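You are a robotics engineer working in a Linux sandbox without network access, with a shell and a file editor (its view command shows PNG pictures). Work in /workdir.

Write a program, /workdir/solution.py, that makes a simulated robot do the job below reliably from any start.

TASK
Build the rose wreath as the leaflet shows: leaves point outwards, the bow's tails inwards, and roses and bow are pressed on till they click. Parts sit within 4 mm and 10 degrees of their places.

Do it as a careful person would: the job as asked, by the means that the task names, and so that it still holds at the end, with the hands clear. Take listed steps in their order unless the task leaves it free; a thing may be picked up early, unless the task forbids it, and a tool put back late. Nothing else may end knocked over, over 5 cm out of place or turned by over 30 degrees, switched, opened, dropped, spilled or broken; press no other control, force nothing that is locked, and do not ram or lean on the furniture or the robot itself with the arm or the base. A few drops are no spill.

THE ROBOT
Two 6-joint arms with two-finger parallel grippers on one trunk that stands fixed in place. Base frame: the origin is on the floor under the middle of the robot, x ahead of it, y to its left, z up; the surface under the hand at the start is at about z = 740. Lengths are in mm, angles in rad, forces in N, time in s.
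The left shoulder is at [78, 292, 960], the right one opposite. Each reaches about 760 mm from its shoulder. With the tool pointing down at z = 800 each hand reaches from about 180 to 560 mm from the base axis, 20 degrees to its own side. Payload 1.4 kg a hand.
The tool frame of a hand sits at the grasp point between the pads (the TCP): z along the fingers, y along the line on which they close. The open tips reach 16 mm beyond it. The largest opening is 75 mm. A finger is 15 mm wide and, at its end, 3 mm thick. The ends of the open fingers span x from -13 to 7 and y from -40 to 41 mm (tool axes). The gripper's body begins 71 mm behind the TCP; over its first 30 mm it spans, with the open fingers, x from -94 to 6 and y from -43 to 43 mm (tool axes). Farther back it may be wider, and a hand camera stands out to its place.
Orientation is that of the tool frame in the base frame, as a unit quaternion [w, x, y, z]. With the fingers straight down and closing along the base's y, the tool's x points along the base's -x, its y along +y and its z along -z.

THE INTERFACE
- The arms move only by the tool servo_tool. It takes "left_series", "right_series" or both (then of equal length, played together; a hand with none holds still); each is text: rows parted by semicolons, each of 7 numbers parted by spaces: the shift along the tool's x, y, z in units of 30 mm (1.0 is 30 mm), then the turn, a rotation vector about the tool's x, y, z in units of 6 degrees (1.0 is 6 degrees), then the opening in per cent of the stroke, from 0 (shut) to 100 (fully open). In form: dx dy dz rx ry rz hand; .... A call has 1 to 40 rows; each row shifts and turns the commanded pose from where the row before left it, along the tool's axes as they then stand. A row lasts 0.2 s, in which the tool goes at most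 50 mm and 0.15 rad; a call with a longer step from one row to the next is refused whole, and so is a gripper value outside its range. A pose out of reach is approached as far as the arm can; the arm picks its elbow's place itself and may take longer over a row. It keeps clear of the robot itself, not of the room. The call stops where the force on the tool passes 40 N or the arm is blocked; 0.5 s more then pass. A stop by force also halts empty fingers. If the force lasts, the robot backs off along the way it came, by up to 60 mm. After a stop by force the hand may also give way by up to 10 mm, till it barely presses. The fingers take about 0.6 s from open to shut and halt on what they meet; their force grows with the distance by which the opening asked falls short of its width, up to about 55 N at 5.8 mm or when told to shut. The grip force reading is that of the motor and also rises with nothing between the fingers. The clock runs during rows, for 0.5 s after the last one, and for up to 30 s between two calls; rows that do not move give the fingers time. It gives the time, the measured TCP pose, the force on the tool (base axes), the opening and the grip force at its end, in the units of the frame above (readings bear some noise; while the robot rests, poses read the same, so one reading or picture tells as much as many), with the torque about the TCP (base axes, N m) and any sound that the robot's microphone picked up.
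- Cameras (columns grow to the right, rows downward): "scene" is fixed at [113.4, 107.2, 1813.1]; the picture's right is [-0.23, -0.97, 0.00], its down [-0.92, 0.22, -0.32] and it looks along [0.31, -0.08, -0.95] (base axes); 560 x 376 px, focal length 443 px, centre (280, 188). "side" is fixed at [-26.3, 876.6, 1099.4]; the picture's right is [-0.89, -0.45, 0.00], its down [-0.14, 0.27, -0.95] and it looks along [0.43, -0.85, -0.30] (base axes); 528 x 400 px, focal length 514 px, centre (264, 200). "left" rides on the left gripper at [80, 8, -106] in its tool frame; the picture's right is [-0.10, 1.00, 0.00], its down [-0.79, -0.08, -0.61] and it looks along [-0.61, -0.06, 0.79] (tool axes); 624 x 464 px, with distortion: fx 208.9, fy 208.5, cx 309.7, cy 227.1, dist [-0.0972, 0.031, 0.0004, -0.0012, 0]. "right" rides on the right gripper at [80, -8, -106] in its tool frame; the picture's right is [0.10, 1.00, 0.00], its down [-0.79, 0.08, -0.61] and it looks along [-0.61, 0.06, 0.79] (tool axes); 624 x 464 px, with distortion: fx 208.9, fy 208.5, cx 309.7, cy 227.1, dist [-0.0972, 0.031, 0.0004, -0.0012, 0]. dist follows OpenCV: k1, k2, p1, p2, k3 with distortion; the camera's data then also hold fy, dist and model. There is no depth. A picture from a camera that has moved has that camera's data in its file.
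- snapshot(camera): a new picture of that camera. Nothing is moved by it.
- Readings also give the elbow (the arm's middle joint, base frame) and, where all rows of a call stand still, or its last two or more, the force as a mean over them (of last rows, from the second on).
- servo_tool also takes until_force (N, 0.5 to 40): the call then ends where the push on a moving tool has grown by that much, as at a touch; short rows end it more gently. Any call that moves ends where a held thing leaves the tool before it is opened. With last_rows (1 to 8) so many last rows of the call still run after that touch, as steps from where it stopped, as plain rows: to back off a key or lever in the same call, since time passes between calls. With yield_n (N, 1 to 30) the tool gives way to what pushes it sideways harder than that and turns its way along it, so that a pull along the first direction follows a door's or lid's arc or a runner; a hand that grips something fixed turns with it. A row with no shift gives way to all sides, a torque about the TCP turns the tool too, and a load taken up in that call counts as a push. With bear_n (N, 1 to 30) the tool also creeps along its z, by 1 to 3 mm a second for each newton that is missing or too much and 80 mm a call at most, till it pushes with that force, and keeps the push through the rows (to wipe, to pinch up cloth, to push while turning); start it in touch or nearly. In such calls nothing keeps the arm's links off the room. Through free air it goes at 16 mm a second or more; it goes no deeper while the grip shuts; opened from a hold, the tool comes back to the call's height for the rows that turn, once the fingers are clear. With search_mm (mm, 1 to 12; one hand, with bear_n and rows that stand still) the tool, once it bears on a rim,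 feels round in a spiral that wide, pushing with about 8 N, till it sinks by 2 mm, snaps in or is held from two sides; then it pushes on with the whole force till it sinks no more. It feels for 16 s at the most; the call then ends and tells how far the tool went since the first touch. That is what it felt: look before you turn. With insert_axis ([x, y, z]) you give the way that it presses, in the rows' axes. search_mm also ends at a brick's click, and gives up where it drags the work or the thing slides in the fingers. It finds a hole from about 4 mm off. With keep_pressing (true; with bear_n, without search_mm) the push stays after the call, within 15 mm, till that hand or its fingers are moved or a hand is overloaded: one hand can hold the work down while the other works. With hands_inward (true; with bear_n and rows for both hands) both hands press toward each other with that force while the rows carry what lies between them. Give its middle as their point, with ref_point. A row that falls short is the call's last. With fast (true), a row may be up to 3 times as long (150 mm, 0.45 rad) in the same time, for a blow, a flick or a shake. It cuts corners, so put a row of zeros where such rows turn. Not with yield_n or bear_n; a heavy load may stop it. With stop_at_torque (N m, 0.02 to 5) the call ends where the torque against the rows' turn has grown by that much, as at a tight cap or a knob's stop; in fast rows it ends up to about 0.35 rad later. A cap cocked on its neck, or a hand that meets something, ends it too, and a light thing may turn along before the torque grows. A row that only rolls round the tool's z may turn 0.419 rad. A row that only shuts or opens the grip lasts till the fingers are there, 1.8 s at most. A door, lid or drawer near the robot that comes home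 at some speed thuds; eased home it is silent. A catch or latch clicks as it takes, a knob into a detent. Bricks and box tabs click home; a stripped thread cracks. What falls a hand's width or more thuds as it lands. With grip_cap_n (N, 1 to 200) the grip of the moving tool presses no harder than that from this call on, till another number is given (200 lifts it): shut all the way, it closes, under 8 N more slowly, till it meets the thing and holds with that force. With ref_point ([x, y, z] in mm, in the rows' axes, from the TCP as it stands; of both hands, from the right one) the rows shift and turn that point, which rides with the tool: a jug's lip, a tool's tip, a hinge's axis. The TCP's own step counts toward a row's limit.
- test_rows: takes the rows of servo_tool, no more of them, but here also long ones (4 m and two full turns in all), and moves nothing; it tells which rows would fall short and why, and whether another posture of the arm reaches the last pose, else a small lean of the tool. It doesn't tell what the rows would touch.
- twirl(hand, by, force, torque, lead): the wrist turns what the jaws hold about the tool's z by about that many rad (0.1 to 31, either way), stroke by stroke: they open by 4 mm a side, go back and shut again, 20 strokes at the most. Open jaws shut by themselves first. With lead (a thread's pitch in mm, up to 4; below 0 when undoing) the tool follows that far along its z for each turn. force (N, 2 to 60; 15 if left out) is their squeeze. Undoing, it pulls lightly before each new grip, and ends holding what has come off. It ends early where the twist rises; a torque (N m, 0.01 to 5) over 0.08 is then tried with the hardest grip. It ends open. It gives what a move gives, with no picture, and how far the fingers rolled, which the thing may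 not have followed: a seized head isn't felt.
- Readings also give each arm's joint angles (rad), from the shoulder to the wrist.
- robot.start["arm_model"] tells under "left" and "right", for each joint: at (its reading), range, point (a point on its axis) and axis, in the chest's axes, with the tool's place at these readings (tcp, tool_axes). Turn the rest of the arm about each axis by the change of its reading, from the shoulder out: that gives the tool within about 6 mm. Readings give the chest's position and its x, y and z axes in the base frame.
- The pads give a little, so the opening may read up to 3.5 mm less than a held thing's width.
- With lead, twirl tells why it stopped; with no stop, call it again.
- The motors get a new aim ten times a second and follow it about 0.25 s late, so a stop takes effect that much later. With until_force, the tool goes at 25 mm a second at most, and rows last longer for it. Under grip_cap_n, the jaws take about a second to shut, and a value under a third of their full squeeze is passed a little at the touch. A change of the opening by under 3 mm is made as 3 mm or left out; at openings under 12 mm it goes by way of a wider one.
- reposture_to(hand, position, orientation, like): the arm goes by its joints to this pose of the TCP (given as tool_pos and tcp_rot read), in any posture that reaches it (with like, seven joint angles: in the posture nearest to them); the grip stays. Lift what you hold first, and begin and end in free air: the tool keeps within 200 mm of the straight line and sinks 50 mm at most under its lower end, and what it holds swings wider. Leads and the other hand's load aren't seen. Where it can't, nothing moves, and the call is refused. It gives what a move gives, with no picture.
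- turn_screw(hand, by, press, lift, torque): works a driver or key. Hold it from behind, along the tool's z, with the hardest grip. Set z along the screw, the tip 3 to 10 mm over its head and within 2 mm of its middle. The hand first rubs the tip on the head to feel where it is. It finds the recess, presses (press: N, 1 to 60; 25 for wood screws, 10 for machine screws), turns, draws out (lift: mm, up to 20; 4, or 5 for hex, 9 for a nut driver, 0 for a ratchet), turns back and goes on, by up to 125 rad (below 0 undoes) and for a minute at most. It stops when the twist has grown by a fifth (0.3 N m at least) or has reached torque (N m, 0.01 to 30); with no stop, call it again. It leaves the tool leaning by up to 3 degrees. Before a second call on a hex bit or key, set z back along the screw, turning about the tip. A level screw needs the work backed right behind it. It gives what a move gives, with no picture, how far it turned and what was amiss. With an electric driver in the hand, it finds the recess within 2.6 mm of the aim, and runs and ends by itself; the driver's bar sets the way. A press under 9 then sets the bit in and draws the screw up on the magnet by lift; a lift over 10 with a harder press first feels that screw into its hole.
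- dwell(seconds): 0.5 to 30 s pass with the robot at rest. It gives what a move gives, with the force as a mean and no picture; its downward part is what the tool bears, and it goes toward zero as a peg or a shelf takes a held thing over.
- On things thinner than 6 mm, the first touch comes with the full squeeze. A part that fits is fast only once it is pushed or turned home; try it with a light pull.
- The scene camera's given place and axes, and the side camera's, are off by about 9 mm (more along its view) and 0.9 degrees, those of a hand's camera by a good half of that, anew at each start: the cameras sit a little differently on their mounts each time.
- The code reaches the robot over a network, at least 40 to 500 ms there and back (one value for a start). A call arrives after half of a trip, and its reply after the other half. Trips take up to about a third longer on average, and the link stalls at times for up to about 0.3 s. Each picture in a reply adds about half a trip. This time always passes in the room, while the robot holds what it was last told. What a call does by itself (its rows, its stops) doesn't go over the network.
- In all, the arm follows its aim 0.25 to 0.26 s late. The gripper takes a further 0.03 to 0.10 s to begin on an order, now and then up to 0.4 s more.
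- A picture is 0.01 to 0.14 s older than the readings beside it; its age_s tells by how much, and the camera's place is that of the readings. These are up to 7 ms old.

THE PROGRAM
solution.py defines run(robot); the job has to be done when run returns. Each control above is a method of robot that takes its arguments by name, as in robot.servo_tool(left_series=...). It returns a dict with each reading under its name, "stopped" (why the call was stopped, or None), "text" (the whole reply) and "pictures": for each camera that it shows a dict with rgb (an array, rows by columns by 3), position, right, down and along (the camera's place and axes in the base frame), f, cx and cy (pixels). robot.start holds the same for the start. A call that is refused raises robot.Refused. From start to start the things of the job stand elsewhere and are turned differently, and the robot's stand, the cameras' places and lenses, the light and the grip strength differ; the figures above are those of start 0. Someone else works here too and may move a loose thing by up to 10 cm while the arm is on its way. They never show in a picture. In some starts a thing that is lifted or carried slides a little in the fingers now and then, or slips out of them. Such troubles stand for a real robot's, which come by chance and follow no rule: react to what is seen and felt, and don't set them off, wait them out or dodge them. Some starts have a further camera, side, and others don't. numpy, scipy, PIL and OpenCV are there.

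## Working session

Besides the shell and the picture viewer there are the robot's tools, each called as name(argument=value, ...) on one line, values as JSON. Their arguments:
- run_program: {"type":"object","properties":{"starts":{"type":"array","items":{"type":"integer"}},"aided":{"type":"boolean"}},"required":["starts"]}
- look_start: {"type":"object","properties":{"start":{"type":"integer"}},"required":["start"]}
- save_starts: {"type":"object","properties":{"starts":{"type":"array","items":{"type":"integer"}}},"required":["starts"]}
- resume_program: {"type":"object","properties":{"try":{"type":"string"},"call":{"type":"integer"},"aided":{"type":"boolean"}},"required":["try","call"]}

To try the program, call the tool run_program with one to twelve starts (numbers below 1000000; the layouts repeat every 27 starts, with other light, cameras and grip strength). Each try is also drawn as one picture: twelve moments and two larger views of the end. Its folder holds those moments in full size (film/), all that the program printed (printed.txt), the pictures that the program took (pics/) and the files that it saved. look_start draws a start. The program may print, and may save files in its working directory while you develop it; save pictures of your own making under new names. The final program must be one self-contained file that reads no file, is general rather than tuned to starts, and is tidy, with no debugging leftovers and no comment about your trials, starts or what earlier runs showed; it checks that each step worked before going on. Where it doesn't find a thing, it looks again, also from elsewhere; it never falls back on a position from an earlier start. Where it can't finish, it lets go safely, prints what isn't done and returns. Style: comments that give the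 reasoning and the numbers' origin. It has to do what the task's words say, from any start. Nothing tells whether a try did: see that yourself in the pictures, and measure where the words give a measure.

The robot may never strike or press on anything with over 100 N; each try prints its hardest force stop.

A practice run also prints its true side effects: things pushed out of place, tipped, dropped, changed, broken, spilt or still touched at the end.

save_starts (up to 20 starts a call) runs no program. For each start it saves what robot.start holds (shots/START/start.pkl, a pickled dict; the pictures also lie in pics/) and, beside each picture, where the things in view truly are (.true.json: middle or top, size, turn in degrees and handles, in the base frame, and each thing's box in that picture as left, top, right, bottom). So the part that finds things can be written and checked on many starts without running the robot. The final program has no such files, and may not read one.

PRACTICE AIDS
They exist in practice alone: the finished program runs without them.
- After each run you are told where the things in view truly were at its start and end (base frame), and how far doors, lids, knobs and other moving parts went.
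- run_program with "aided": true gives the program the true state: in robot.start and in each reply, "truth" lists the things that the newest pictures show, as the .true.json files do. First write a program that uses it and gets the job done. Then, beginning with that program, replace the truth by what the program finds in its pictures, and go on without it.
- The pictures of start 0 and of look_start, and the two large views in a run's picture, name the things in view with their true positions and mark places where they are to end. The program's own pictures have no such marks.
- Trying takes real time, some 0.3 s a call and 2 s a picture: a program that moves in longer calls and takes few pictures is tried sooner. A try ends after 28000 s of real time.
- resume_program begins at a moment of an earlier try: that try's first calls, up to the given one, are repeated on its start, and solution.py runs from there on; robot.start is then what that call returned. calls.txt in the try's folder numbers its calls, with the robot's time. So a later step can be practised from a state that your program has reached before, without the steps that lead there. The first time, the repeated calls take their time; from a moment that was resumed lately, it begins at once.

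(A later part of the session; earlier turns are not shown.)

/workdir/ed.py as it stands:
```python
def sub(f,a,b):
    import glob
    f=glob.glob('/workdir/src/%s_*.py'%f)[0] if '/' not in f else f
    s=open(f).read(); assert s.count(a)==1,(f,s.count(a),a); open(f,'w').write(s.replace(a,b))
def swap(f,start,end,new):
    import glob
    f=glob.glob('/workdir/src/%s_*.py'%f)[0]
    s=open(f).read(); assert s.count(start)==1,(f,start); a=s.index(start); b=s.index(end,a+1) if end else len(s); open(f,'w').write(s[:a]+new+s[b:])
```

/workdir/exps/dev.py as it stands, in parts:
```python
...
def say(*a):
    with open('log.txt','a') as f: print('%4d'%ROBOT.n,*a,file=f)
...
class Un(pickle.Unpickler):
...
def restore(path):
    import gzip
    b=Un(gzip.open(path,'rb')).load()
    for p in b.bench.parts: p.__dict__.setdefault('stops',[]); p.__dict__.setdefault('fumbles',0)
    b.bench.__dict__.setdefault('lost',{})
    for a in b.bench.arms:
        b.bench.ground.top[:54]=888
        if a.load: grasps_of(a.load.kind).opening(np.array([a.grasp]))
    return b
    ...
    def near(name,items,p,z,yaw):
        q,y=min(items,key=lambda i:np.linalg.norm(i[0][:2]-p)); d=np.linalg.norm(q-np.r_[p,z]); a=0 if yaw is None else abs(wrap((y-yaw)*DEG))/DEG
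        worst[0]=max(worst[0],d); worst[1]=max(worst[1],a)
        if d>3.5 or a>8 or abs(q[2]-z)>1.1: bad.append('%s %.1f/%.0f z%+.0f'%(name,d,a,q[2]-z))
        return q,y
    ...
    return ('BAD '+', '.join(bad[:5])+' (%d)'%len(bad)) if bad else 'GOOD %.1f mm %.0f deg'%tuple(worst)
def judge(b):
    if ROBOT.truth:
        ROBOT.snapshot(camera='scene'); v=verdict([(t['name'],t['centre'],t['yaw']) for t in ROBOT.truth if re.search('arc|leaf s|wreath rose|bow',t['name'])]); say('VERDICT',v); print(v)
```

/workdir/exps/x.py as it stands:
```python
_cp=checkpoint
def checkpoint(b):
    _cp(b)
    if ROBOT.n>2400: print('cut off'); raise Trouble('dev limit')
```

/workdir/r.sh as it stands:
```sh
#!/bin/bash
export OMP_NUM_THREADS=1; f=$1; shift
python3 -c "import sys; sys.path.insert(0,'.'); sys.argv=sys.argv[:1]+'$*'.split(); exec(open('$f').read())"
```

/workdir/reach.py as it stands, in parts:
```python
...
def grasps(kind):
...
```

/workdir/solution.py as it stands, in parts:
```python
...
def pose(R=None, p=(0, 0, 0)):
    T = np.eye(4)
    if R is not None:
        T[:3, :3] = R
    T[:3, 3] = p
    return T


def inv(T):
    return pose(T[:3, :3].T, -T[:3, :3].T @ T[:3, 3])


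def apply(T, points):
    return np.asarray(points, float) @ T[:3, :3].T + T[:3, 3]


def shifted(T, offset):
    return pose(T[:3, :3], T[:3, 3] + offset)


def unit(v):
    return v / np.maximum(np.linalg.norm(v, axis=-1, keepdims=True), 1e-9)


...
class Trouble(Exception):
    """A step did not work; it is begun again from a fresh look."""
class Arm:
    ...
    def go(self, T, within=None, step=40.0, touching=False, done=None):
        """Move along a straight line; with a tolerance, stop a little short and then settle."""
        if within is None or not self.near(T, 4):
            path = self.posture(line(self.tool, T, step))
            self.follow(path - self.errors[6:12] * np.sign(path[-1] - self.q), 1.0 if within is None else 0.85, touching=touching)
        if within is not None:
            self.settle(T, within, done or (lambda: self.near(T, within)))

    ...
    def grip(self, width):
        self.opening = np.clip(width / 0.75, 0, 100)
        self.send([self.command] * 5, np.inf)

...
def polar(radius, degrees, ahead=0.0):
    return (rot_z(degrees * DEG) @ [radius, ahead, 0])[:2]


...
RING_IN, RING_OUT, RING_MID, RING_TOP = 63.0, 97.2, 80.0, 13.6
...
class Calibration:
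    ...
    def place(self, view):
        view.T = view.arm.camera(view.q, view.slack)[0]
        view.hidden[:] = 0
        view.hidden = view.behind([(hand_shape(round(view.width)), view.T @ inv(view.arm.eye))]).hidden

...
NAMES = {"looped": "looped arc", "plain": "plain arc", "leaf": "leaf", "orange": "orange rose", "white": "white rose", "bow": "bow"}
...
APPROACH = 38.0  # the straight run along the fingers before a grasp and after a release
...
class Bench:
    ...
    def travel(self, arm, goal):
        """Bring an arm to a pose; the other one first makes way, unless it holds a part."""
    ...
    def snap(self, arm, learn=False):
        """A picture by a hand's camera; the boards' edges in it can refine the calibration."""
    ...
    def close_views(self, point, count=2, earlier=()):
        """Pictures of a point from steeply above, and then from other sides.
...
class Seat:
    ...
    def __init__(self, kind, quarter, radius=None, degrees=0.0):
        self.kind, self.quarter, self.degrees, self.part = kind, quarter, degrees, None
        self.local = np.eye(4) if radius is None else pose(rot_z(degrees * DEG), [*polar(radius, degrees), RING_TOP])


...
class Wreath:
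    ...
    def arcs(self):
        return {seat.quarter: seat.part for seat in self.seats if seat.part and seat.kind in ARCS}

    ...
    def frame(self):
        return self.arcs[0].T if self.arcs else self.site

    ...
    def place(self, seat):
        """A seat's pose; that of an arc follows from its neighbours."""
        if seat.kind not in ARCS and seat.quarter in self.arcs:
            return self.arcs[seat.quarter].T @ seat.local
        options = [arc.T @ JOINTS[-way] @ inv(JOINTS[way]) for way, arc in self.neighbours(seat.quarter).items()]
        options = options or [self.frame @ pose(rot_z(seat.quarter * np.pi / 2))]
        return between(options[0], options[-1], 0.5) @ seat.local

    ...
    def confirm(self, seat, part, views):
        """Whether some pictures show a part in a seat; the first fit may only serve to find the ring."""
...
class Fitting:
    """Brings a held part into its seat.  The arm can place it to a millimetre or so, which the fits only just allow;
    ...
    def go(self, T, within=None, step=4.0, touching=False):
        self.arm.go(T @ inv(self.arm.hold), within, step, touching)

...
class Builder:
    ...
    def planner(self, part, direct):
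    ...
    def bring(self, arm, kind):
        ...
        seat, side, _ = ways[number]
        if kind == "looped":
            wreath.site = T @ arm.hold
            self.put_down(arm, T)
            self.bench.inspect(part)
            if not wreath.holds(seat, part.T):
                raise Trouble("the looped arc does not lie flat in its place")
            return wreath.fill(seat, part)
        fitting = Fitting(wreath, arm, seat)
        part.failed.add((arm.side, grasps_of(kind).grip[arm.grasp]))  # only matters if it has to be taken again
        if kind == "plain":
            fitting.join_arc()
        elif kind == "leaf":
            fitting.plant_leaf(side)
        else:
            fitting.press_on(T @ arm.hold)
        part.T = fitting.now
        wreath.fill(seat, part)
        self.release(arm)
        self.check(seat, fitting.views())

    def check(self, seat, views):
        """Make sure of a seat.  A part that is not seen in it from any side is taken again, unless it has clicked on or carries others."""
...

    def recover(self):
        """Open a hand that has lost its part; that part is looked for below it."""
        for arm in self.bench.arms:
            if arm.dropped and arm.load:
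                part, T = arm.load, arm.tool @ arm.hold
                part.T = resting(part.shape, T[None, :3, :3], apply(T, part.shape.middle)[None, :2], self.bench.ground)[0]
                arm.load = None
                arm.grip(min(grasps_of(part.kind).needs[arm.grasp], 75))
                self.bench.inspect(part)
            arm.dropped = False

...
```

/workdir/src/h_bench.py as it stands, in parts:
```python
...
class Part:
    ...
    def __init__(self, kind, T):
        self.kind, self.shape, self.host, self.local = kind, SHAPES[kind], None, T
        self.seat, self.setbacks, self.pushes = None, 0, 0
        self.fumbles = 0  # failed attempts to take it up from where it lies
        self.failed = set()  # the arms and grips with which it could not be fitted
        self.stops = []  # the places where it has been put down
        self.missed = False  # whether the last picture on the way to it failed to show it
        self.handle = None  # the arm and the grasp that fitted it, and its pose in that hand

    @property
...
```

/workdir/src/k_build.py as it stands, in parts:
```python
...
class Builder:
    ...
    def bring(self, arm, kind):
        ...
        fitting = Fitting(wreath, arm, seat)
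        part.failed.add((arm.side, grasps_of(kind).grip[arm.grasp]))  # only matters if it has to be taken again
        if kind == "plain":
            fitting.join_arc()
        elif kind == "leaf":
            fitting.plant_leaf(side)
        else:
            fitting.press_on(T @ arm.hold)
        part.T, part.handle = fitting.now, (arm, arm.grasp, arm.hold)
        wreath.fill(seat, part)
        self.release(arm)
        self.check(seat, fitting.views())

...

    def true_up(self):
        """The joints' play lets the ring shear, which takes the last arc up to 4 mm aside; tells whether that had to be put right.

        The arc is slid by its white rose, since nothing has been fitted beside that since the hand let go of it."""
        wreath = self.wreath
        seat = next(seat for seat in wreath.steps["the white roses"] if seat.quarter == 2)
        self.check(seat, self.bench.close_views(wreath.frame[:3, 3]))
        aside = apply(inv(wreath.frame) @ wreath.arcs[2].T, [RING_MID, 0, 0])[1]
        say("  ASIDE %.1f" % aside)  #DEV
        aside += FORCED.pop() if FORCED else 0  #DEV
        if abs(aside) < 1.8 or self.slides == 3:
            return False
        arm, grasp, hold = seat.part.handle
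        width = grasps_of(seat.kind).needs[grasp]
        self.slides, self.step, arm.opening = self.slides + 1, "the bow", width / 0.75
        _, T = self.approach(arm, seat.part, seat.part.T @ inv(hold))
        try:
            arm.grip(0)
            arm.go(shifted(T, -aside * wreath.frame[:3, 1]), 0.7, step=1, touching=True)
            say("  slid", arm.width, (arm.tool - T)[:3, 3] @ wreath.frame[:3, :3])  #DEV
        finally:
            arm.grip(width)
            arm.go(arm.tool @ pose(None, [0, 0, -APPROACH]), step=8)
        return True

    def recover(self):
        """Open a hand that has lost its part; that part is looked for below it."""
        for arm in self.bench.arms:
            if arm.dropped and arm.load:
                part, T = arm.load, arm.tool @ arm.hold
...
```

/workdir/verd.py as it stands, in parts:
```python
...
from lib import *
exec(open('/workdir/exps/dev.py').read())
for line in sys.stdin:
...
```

```bash
cd /workdir; cat src/g_grasps.py
```

```text
# ---------------------------------------------------------------- grasps

APPROACH = 38.0  # the straight run along the fingers before a grasp and after a release
AWKWARD = 1.5  # the cost from which a grasp holds a part poorly


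def grips(kind):
    """Pairs of faces that the fingers can close on: middle, direction, width, cost, and whether the part can be fitted so."""
    across = [rot_z(angle)[:, 0] for angle in np.arange(0, 180, 15) * DEG]
    if kind in ROSES:
        return [([0, 0, 20], [1, 0, 0], 44, 0, True), ([0, 0, 4], [1, 0, 0], 26, 0.8, False)]
    if kind == "leaf":
        return [([24, 0, 17.3], [0, 1, 0], 37.2, 0, True), ([0, 0, 0], [0, 1, 0], 6.9, 1.5, False), ([0, 0, -4], [1, 0, 0], 3, 2, False)] + \
               [([25, 12 * side, 18], unit(np.array([-0.25, -0.2 * side, 1])), 3, 2, False) for side in (-1, 1)]
    if kind == "bow":
        return [([0, 0, 20], [1, 0, 0], 19, 0.2, True), ([0, 0, 18], [0, 1, 0], 62.6, 0, True)] + \
               [([0, 0, 4], way, 26, 1.5, False) for way in across[::2]]
    return [([*polar(RING_MID, angle), 9.5], rot_z(angle * DEG)[:, 0], 34.6, abs(angle) / 30, True) for angle in (0, -15, 15, -29, 29)] + \
           [([*polar(RING_MID, angle), 18.5], way, 5.7, 2.5, False) for angle in PEGS[kind] for way in across]


class Grasps:
    """All the ways to hold one kind of part, as tool poses in the part's frame."""

    DEPTHS = {5: 0.0, 8: 0.05, 11: 0.25, 13: 0.6}  # the tool's z at the contact, and the cost of so little overlap
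    # For a part that is hard to reach, a grasp may be askew, or to one side so that one finger passes it closely.
    # The part then lines up as the fingers close.  The numbers are a turn in degrees and a shift along the tool's y.
    SKEWS = [(0 * UP, 0)] + [(rot_y(way) @ [angle, 0, 0], 0) for angle in (12, 24) for way in np.arange(0, 360, 60) * DEG] + \
            [(np.array([angle, 0, 0]), aside) for angle in (-24, -12, 0, 12, 24) for aside in (-4, 4)]

    def __init__(self, kind):
        self.points = thin(SHAPES[kind].surface, 2.5 if kind != "leaf" else 1.5).astype(np.float32)
        # A rose is the same at every turn about its axis.
        self.turns = np.array([pose(rot_z(angle * DEG)) for angle in range(0, 360, 15 if kind in ROSES else 360)])
        rounds = np.array([rot_y(angle) @ rot_z(flip) for angle in np.arange(0, 360, 7.5) * DEG for flip in (0, np.pi)])
        columns = []
        for grip, (middle, way, width, cost, fits) in enumerate(grips(kind)):
            frame = Rotation.align_vectors([way], [[0, 1, 0]])[0].as_matrix()
            for depth, shallow in self.DEPTHS.items():
                straight = stack(frame @ rounds, middle) @ pose(None, [0, 0, -depth])
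                for skew, aside in self.SKEWS[:1 if cost > 2 else 13 if kind in ROSES else None]:
                    angle = np.linalg.norm(skew)
                    turns = frame @ rounds @ rot(skew * DEG) if aside else frame @ rot(skew * DEG) @ rounds
                    tools = stack(turns, middle) @ pose(None, [0, aside, -depth])
                    numbers = width, cost + shallow + angle / 6 + 0.3 * abs(aside), fits and angle < 15, grip, aside
                    columns.append((tools.astype(np.float32), straight.astype(np.float32), *(np.full(len(rounds), x) for x in numbers)))
        self.tools, self.held, self.widths, self.costs, self.fits, self.grip, self.aside = (np.concatenate(column) for column in zip(*columns))
        # From above, a rose's petals hide its socket from the hand's camera, and so its tilt.
        self.blind = (kind in ROSES) * 0.7 * ramp(unit(spread_out(self.held, np.array([[80, 0, -106]]))[:, 0])[:, 2], 0.75, 0.95)
        self.needs, self.skewed = np.full(len(self.tools), -1.0), (self.tools != self.held).any((1, 2))

    def spans(self, tools, beside):
        """How far the part reaches towards either finger; endless if it meets the body."""
        local = (self.points - tools[:, None, :3, 3]) @ tools[:, :3, :3]
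        x, y, z = np.moveaxis(local, -1, 0)
        between_fingers = (z < 16 + beside) & (x < 7 + beside) & (x > finger_back(z) - beside)
        return np.where(z.min(1) < -55, np.inf, [np.where(between_fingers, side * y, -75).max(1) for side in (-1, 1)])

    def opening(self, chosen):
        """The opening that each grasp needs; endless where the fingers would close on something else, or slip over an edge."""
        unknown = np.unique(chosen[self.needs[chosen] < 0])
        for some in batches(unknown, 200):
            wide = 2 * self.spans(self.tools[some], 3.0).max(0)
            sound = (2 * self.spans(self.held[some], 0.5).max(0) < self.widths[some] + 4) & (wide < 67)
            sound &= ~self.skewed[some] | (self.spans(self.tools[some], -2.0).sum(0) > 0.88 * self.widths[some] - 2.5)
            self.needs[some] = np.where(sound, np.minimum(wide + 14 - 2 * np.abs(self.aside[some]), 75), np.inf)
        return self.needs[chosen]


grasps_of = functools.lru_cache(Grasps)


def leaning(arm, point, angles):
    """Turns of a tool at a point, from how far it points outwards and sideways and how it is rolled."""
    out, side, roll = angles.T
    azimuth = np.arctan2(*(point[:2] - arm.kin.foot)[::-1])
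    return (Rotation.from_euler("ZYX", np.c_[azimuth + 0 * out, -out, side]) * Rotation.from_rotvec(np.outer(roll, UP))).as_matrix() @ TOOL_DOWN


def effort(arm, T, width, least):
    """What it costs an arm to work at each tool pose; endless if a joint has less room than the least."""
    costs = np.full(len(T), np.inf)
    above = np.flatnonzero((T[:, 2, 2] < -0.5) & (T[:, 2, 3] + 16 * T[:, 2, 2] - np.abs(T[:, 2, 1]) * (width / 2 + 3) > TABLE - 3))
    for likely in batches(above, 20000) if len(above) else ():
        room = np.minimum(arm.room(T[likely]), arm.room(T[likely] @ pose(None, [0, 0, -APPROACH])))
        # The joints' jitter grows as the arm nears a stop or stretches out.
        costs[likely] = np.where(room > least, 5 * np.maximum(0.2 - room, 0) + 15 * np.maximum(0.06 - room, 0) + 2 * (1 + T[likely, 2, 2]), np.inf)
    return costs


def hindrance(T, opening, width, heights, give):
    """What the things around add to that, when the hand comes in along its fingers and shuts them; give is taken off the margins."""
    back = [T @ pose(None, [0, 0, -APPROACH * share]) for share in (0.3, 0.65, 1)]
    good = np.isfinite(opening)
    for poses, widths in ((T, opening), (T, width), *((poses, opening) for poses in back)):
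        good[good] = heights.free(poses[good], widths[good], -give, -1.5 * give)
    roomy = good.copy()
    roomy[good] = heights.free(T[good], opening[good], 4, 1.5) & heights.free(back[0][good], opening[good], 4, 3)
    return np.where(good, 0.8 * ~roomy, np.inf)


def takes(arm, grasps, P, chosen, tools, heights, least=-0.04, extra=None, give=0.0):
    """For each pose of a part and each chosen grasp: the least cost over the part's turns, and the tool pose that has it.

    Where an extra cost for each pair is given, only the cheapest pair of all is sure to be worked out."""
    T = P[:, None, None].astype(np.float32) @ (grasps.turns @ tools[:, None]).astype(np.float32)
    shape, T = T.shape[:3], T.reshape(-1, 4, 4)
    numbers = np.broadcast_to(chosen[:, None], shape).ravel()
    bounds = effort(arm, T, grasps.widths[numbers], least) + (0 if extra is None else np.repeat(extra.ravel(), shape[2]))
    order, costs = np.argsort(bounds)[:np.isfinite(bounds).sum()], np.full(len(T), np.inf)
    for begin in range(0, len(order), 500):
        some = order[begin:begin + 500]
        if extra is not None and costs.min() <= bounds[some[0]]:
            break
        # A part never lies in the fingers quite as planned, which is what the margins were for.
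        costs[some] = bounds[some] + hindrance(T[some], grasps.opening(numbers[some]), grasps.widths[numbers[some]], heights, give + 2 * bool(arm.load))
    best = costs.reshape(shape).argmin(2) + shape[2] * np.arange(shape[0] * shape[1]).reshape(shape[:2])
    return costs[best], T[best].astype(float)


def varied(tools, costs, count):
    """The cheapest of each bunch of grasps that point alike."""
    order, cell = np.argsort(costs)[:np.isfinite(costs).sum()], 0.15
    while len(order) > count:
        features = np.c_[tools[order, :3, 2] / cell, tools[order, :3, 0] / 1.2, tools[order, :3, 3] / (150 * cell)]
        order, cell = order[np.sort(np.unique(features.round(), axis=0, return_index=True)[1])], cell * 1.3
        if cell > 1:
            break
    return order[:count]


class Planner:
    """Works out the next move for one loose part: to a seat, or to a spot from which it can be brought there."""

    DETOUR = 3.0  # the cost of putting a part down and taking it up again

    def __init__(self, arms, part, seats, direct, heights, reserved, spots):
        """seats holds, for each way to fit the part, the poses that it goes through; direct tells whether it is due.

        reserved is heights with the wreath's place filled, and spots are places to put it down, each with a cost."""
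        self.arms, self.part, self.seats, self.direct = arms, part, seats, direct
        self.heights, self.reserved, self.spots, self.grasps = heights, reserved, spots, grasps_of(part.kind)
        self.easiest = np.inf  # the least cost of a grasp that the plan found room for

    def seating(self, arm, chosen, tools):
        """For each seat and grasp, the cost of fitting the part so, and the tool's pose."""
        give = 1.5 * (self.part.setbacks >= 1)  # a seat between other parts may leave little room
        costs, T = takes(arm, self.grasps, np.concatenate(self.seats), chosen, tools, self.heights, 0.03 if arm.load else 0.12, give=give)
        costs += 4 * np.maximum(0.3 - arm.room(T), 0)  # this is the finest work
        costs, T = (each.reshape(self.seats.shape[:2] + each.shape[1:]) for each in (costs, T))
        return np.where(self.grasps.fits[chosen], costs.mean(1) + self.grasps.blind[chosen], np.inf), T[:, -1]

    def plain(self, R, margin=0.52):
        """The grasps that a bare top allows, when the part lies on it with this turn, and that cost little more than the best."""
        grasps, bare = self.grasps, Heights()
        T = resting(self.part.shape, R[None], np.array([[500.0, 0]]), bare) @ grasps.tools
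        chosen = np.flatnonzero((grasps.costs < 1.3) & (T[:, 2, 2] < -0.6))
        chosen = chosen[np.isfinite(hindrance(T[chosen], grasps.opening(chosen), grasps.widths[chosen], bare, 0))]
        return chosen[grasps.costs[chosen] < grasps.costs[chosen].min(initial=1.3) + margin]

    def onward(self, P, spots, plain):
        """What it will cost to go on from each pose, perhaps by way of others among them; spots are the costs of lying there."""
        grasps, taking, ends = self.grasps, [np.full((len(P), 1), np.inf)], [[np.inf]]
        for arm in self.arms if len(plain) else ():
            rest = self.seating(arm, plain, grasps.held[plain])[0].min(0)
            some = varied(grasps.tools[plain], np.minimum(rest, 9) + grasps.costs[plain], 36)
            taking.append(takes(arm, grasps, P, plain[some], grasps.tools[plain[some]], self.heights, 0.05)[0] + grasps.costs[plain[some]])
            ends.append(rest[some])
        taking, ends = np.hstack(taking), np.concatenate(ends)
        for _ in range(3):
            costs = (taking + ends).min(1)
            ends = np.minimum(ends, self.DETOUR + (taking + (costs + spots)[:, None]).min(0, initial=np.inf))
        # Where no plain grasp leads on, nearer and more upright is better; a leaf is righted best if it points away.
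        distance = np.linalg.norm(P[:, :2, 3] - self.seats[:, -1, :2, 3].mean(0), axis=1)
        return np.where(np.isfinite(costs), costs, 3 * self.DETOUR + distance / 100 + (1 - P[:, 2, 2]) * (4 - 3 * P[:, 0, 0])) + spots

    def releases(self):
        """Poses in which the part may be let go, and what each costs; it may lean, as long as it falls the right way."""
        kind, poses, costs = self.part.kind, [], []
        # A part that lies the wrong way up may have to be turned in two goes.
        tilts = RESTS[kind][:1] + [tilt for tilt in RESTS[kind] if self.part.T[2, 2] < 0.7 and 45 < np.hypot(*tilt) < 90]
        for tilt in tilts:
            rest, yaws = rot(np.r_[tilt, 0] * DEG), np.arange(0, 360, 30 if any(tilt) or kind not in ROSES else 360) * DEG
            R = np.tile([rot_z(yaw) for yaw in yaws], (len(self.spots), 1, 1))
            spots = np.repeat(self.spots, len(yaws), 0)
            P = resting(self.part.shape, R @ rest, spots[:, :2], self.heights)
            under = self.reserved.under(spread_out(P, self.part.shape.sparse), 8)
            flat = (np.ptp(under, axis=1) < 1) & (under[:, 0] < BOARD_TOP + 1)
            R, spots, onward = R[flat], spots[flat], self.onward(P[flat], spots[flat, 2], self.plain(rest))
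            leans = np.vstack([0 * UP, circle(18, 0, 4)])
            if kind == "leaf" and len(tilts) > 1 and tilt == tilts[0]:  # it easily falls on its side, but over its tips only from 68 degrees on
                leans = np.vstack([0 * UP, circle(18, 0, 8), [0, -34, 0], [0, 34, 0], [0, 50, 0]])
            for lean in leans * DEG:
                poses.append(resting(self.part.shape, R @ rot(lean) @ rest, spots[:, :2], self.heights))
                costs.append(self.DETOUR + onward + 4 * np.linalg.norm(lean))
        return pose(None, 1.5 * UP) @ np.concatenate(poses), np.concatenate(costs)

    def deliver(self, arm, chosen, tools, spent):
        """The cheapest end for any of some grasps: the cost, the grasp's place in the list, the tool's pose and the seat's number."""
        best = (np.inf, None, None, None)
        if self.direct:
            costs, T = self.seating(arm, chosen, tools)
            seat, i = np.unravel_index((costs + spent).argmin(), costs.shape)
            best = (costs[seat, i] + spent[i], i, T[seat, i], seat)
        if best[0] > spent.min() + self.DETOUR + 0.5 and len(self.releases[1]):
            some = varied(tools, spent, 36)
            costs, T = takes(arm, self.grasps, self.releases[0], chosen[some], tools[some], self.heights, -0.03 if arm.load else 0.03, self.releases[1][:, None] + spent[some])
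            spot, i = np.unravel_index(costs.argmin(), costs.shape)
            best = min(best, (costs[spot, i], some[i], T[spot, i], None), key=lambda each: each[0])
        return best

    def plan(self):
        """The cost of the whole move, the arm, the grasp and the tool's pose at the part; awkward grasps are only tried in need."""
        grasps, best = self.grasps, (np.inf, None, None, None)
        fixed = slotted(self.part.shape, self.part.T)
        for low, high in ((0, 0.7), (0.7, 2.4), (2.4, 9)):
            if best[0] < low + self.DETOUR + 1:
                break
            chosen, options = np.flatnonzero((grasps.costs >= low) & (grasps.costs < high) & ~(grasps.skewed & fixed)), []
            for arm in self.arms:
                (costs,), (T,) = takes(arm, grasps, self.part.T[None], chosen, grasps.tools[chosen], self.heights)
                spent = costs + grasps.costs[chosen] + 1.5 * np.array([(arm.side, grasps.grip[i]) in self.part.failed for i in chosen])
                good = varied(grasps.tools[chosen], spent, 250)
                options += [(spent[good].min(), arm, chosen[good], spent[good], T[good])] if len(good) else []
                self.easiest = grasps.costs[chosen[good]].min(initial=self.easiest)
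            for least, arm, numbers, spent, T in sorted(options, key=lambda option: option[0]):
                if least < best[0]:
                    cost, i, _, _ = self.deliver(arm, numbers, grasps.held[numbers], spent)
                    best = (cost, arm, numbers[i], T[i]) if cost < best[0] else best
        return best

    # ---- pushing

    def outlooks(self, moves):
        """What it will cost to take the part up after each of some moves along the table."""
        part, grasps, heights = self.part, self.grasps, self.heights
        rest = rot_z(heading_of(part.T)) @ rot(np.r_[RESTS[part.kind][0], 0] * DEG)
        ends = spread_out(moves, part.middle[None])[:, 0]
        P = resting(part.shape, moves[:, :3, :3] @ rest, ends[:, :2], heights)
        # Where no plain grasp will do, it is the better the less the arm has to stretch.
        costs = 3 + np.maximum(np.min([np.linalg.norm(ends[:, :2] - arm.kin.foot, axis=1) for arm in self.arms], 0) - 450, 0) / 20
        uneven = np.ptp(heights.under(spread_out(P, part.shape.sparse)), axis=1) > 1
        plain = self.plain(rest, 1.3)
        plain = plain[varied(grasps.tools[plain], grasps.costs[plain], 120)]
        for arm in self.arms:
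            costs = np.minimum(costs, (takes(arm, grasps, P, plain, grasps.tools[plain], heights, 0.02)[0] + grasps.costs[plain]).min(1) + 1.5 * uneven)
        # It must not run into anything higher than what it rests on, nor come nearer to the table's edge than it is or than 50 mm.
        points = apply(part.T, part.shape.sparse)
        level = np.maximum(heights.under(points), np.quantile(heights.under(points), 0.8))
        edge = Heights(0 * heights.top, heights.table).room(np.vstack([part.middle, ends]), 0)
        return np.where(edge[1:] > min(edge[0], 50), costs + 15 * (heights.under(spread_out(moves, points)) > level + 2).mean(1), np.inf)

    def strokes(self):
        """Ways to push the part with a fingertip: where it starts, its move, and the part's own move in part and in full."""
        part, points = self.part, apply(self.part.T, self.grasps.points)
        spots = part.middle + at_height(grid(*[np.arange(-2.7, 2.7, 0.06) * part.shape.size] * 2), 0)
        spots[:, 2] = self.heights.under(spots, 6) + 1.5
        gaps = np.where(points[:, 2] > spots[:, 2:] + 1.5, cdist(spots[:, :2], points[:, :2]), np.inf)
        ring = np.abs(gaps.min(1) - 10) < 1.2  # the shut tips are 14 by 6 mm
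        spots, touched = spots[ring], points[gaps[ring].argmin(1)]
        some = np.unique((spots / (0.25 * part.shape.size)).round(), axis=0, return_index=True)[1]
        for spot, point, skew in ((spots[i], touched[i], skew) for i in some for skew in (-0.55, 0, 0.55)):
            way, turn, moves = rot_z(skew) @ unit((point - spot) * [1, 1, 0]), 0, [np.eye(4)]
            if way @ part.T[:3, 2] > 0 and abs(part.T[2, 1]) > 0.7:  # on its side, it is to topple back, not over
                continue
            # The touched point goes with the finger, and the part swings round it as a dragged thing does, till it slips off.
            for run in range(5, 61, 5):
                lever = rot_z(turn) @ ((point - part.middle) * [1, 1, 0])
                turn += 5 * np.cross(lever, way)[2] / (lever @ lever + 1.2 * part.shape.size ** 2)
                moves.append(nudge(np.eye(4), np.r_[run * way, turn * UP], point))
                slips = abs(turn - skew) > 0.95
                if run > 10 and (slips or run in (30, 60)):
                    start = point - 10 * way
                    yield np.r_[start[:2], spot[2]], (run + 5) * way, moves[len(moves) * 2 // 3], moves[-1]
                if slips:
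                    break

    def push(self):
        """The best push with shut fingers, for a part that is hard to take: its cost, the arm, the tool's first pose and its move."""
        part, best = self.part, (np.inf, None, None, None)
        whole, alone = (heights.including([(part.shape, part.T)]) for heights in (self.heights, Heights()))
        strokes = list(self.strokes())
        if not strokes:
            return best
        starts, moves, *stages = (np.array(column) for column in zip(*strokes))
        outlooks = np.mean([self.outlooks(stage) for stage in stages], 0)
        for arm in self.arms:
            R = leaning(arm, part.middle, grid(np.linspace(-0.2, 1.03, 8), [-0.4, 0, 0.4], np.arange(-1.6, 1.7, 0.4)))
            # The lowest corner of the fingers' end is to be at the start's height.
            T = stack(R, starts[:, None] - 16 * R[:, :, 2] + np.outer(np.abs(R[:, 2, :2]) @ [7, 3], UP)).reshape(-1, 4, 4)
            ways, costs = np.repeat(moves, len(R), 0), np.repeat(outlooks, len(R)) + effort(arm, T, 0, -0.02)
            for some in batches(np.argsort(costs), 500):
                if costs[some[0]] >= best[0]:
                    break
                totals = costs[some] + hindrance(T[some], np.zeros(len(some)), np.zeros(len(some)), whole, 0)
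                tips = spread_out(stack(np.eye(3), 8 * unit(ways[some])) @ T[some], TIPS)
                touch = np.where(tips[..., 2] < alone.under(tips), tips[..., 2], 0).max(1) - apply(part.T, part.shape.sparse)[:, 2].min()
                totals += np.where(touch > 0, touch / part.shape.size * 4, np.inf)  # a push high up tips a part over
                for share in (0.35, 0.7, 1):
                    later = stack(np.eye(3), share * ways[some]) @ T[some]
                    totals[~self.heights.free(later, 0) | (arm.room(later) < -0.02)] = np.inf
                if totals.min() < best[0]:
                    best = totals.min(), arm, T[some[totals.argmin()]], ways[some[totals.argmin()]]
        return best
```

```bash
cd /workdir; cat > tmp/e.py <<'E'
from ed import *
sub('k','''        part.T, part.handle = fitting.now, (arm, arm.grasp, arm.hold)
''','''        part.T = fitting.now
''')
sub('k','''        fitting = Fitting(wreath, arm, seat)
''','''        fitting, seat.access = Fitting(wreath, arm, seat), (arm, planner.grasps.needs[arm.grasp], inv(wreath.place(seat)) @ T)
''')
sub('h','''        self.handle = None  # the arm and the grasp that fitted it, and its pose in that hand
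''','')
sub('i','''        self.kind, self.quarter, self.degrees, self.part = kind, quarter, degrees, None
''','''        self.kind, self.quarter, self.degrees, self.part = kind, quarter, degrees, None
        self.access = None  # the arm that filled it, that arm's opening, and its tool's pose from here
''')
swap('k','    def true_up(','    def recover(','''    def true_up(self):
        """The joints' play lets the ring shear, which takes the last arc up to 4 mm aside; tells whether that had to be put right.

        The arc is slid by its white rose, which can still be gripped as when it was fitted: its neighbours came before it."""
        bench, wreath = self.bench, self.wreath
        seat = next(seat for seat in wreath.steps["the white roses"] if seat.quarter == 2)
        self.check(seat, bench.close_views(wreath.frame[:3, 3]))
        aside = apply(inv(wreath.frame) @ wreath.arcs[2].T, [RING_MID, 0, 0])[1]
        say("  ASIDE %.1f" % aside, shear(bench.robot))  #DEV
        aside += FORCED.pop() if FORCED else 0  #DEV
        if abs(aside) < 1.8 or self.slides == 3:
            return False
        arm, width, tool = seat.access
        self.slides, self.step, arm.opening = self.slides + 1, "the bow", width / 0.75
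        bench.travel(arm, wreath.place(seat) @ tool @ pose(None, [0, 0, -APPROACH]))
        if not wreath.confirm(seat, seat.part, [bench.snap(arm)]):
            raise Trouble("the %s is not seen in its place" % NAMES[seat.kind])
        T = wreath.place(seat) @ tool
        arm.go(T, 1.2, step=6)
        try:
            arm.grip(0)
            arm.go(shifted(T, -aside * wreath.frame[:3, 1]), 0.7, step=1, touching=True)
            say("  slid", -aside, arm.width, (arm.tool - T)[:3, 3] @ wreath.frame[:3, :3])  #DEV
        finally:
            arm.grip(width)
            arm.go(arm.tool @ pose(None, [0, 0, -APPROACH]), step=8)
        return True

''')
sub('/workdir/exps/dev.py','def judge(b):','''FORCED=[]
def shear(robot):
    """dev: the true sideways offset of the last arc, from the looped arc's two leaves"""
    try:
        robot.snapshot(camera='scene'); get=lambda n:[np.array(t['centre'][:2],float) for t in robot.truth if n in t['name']]
        lo=get('looped')[0]; near=lambda n,k,s=1:sorted(get(n),key=lambda p:s*np.linalg.norm(p-lo))[:k]
        a,b=near('leaf s',2); y=unit(a-b); far=near('plain',1,-1)[0]
        y*=np.sign(np.cross(np.r_[lo-far,0],np.r_[y,0])[2]); yaw=[t['yaw'] for t in robot.truth if 'looped' in t['name']][0]
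        return 'true by leaves %.1f by yaw %.1f'%((far-lo)@y-3.2,(far-lo)@polar(1,yaw+180)-3.2)
    except Exception as e: return repr(e)
def judge(b):''')
sub('/workdir/exps/dev.py',"    b.bench.__dict__.setdefault('lost',{})","    b.bench.__dict__.setdefault('lost',{}); b.__dict__.setdefault('slides',0)")
E
./r.sh tmp/e.py; cat >> exps/x.py <<'E'
FORCED=[3.0]
E
python3 build.py exps/dev.py exps/x.py; cat build.py; python3 -c "import ast;ast.parse(open('solution.py').read())"; cp -r src src_060
```

```text
import glob,sys
src=''
for f in sorted(glob.glob('/workdir/src/*.py')): src+=open(f).read().rstrip('\n')+'\n\n\n'
for f in sys.argv[1:]: src+=open(f).read().rstrip('\n')+'\n\n\n'
open('/workdir/solution.py','w').write(src.rstrip('\n')+'\n')
compile(src,'solution.py','exec')
lib=''.join(open(f).read()+'\n\n' for f in sorted(glob.glob('/workdir/src/*.py')))
open('/workdir/lib.py','w').write(lib)
```

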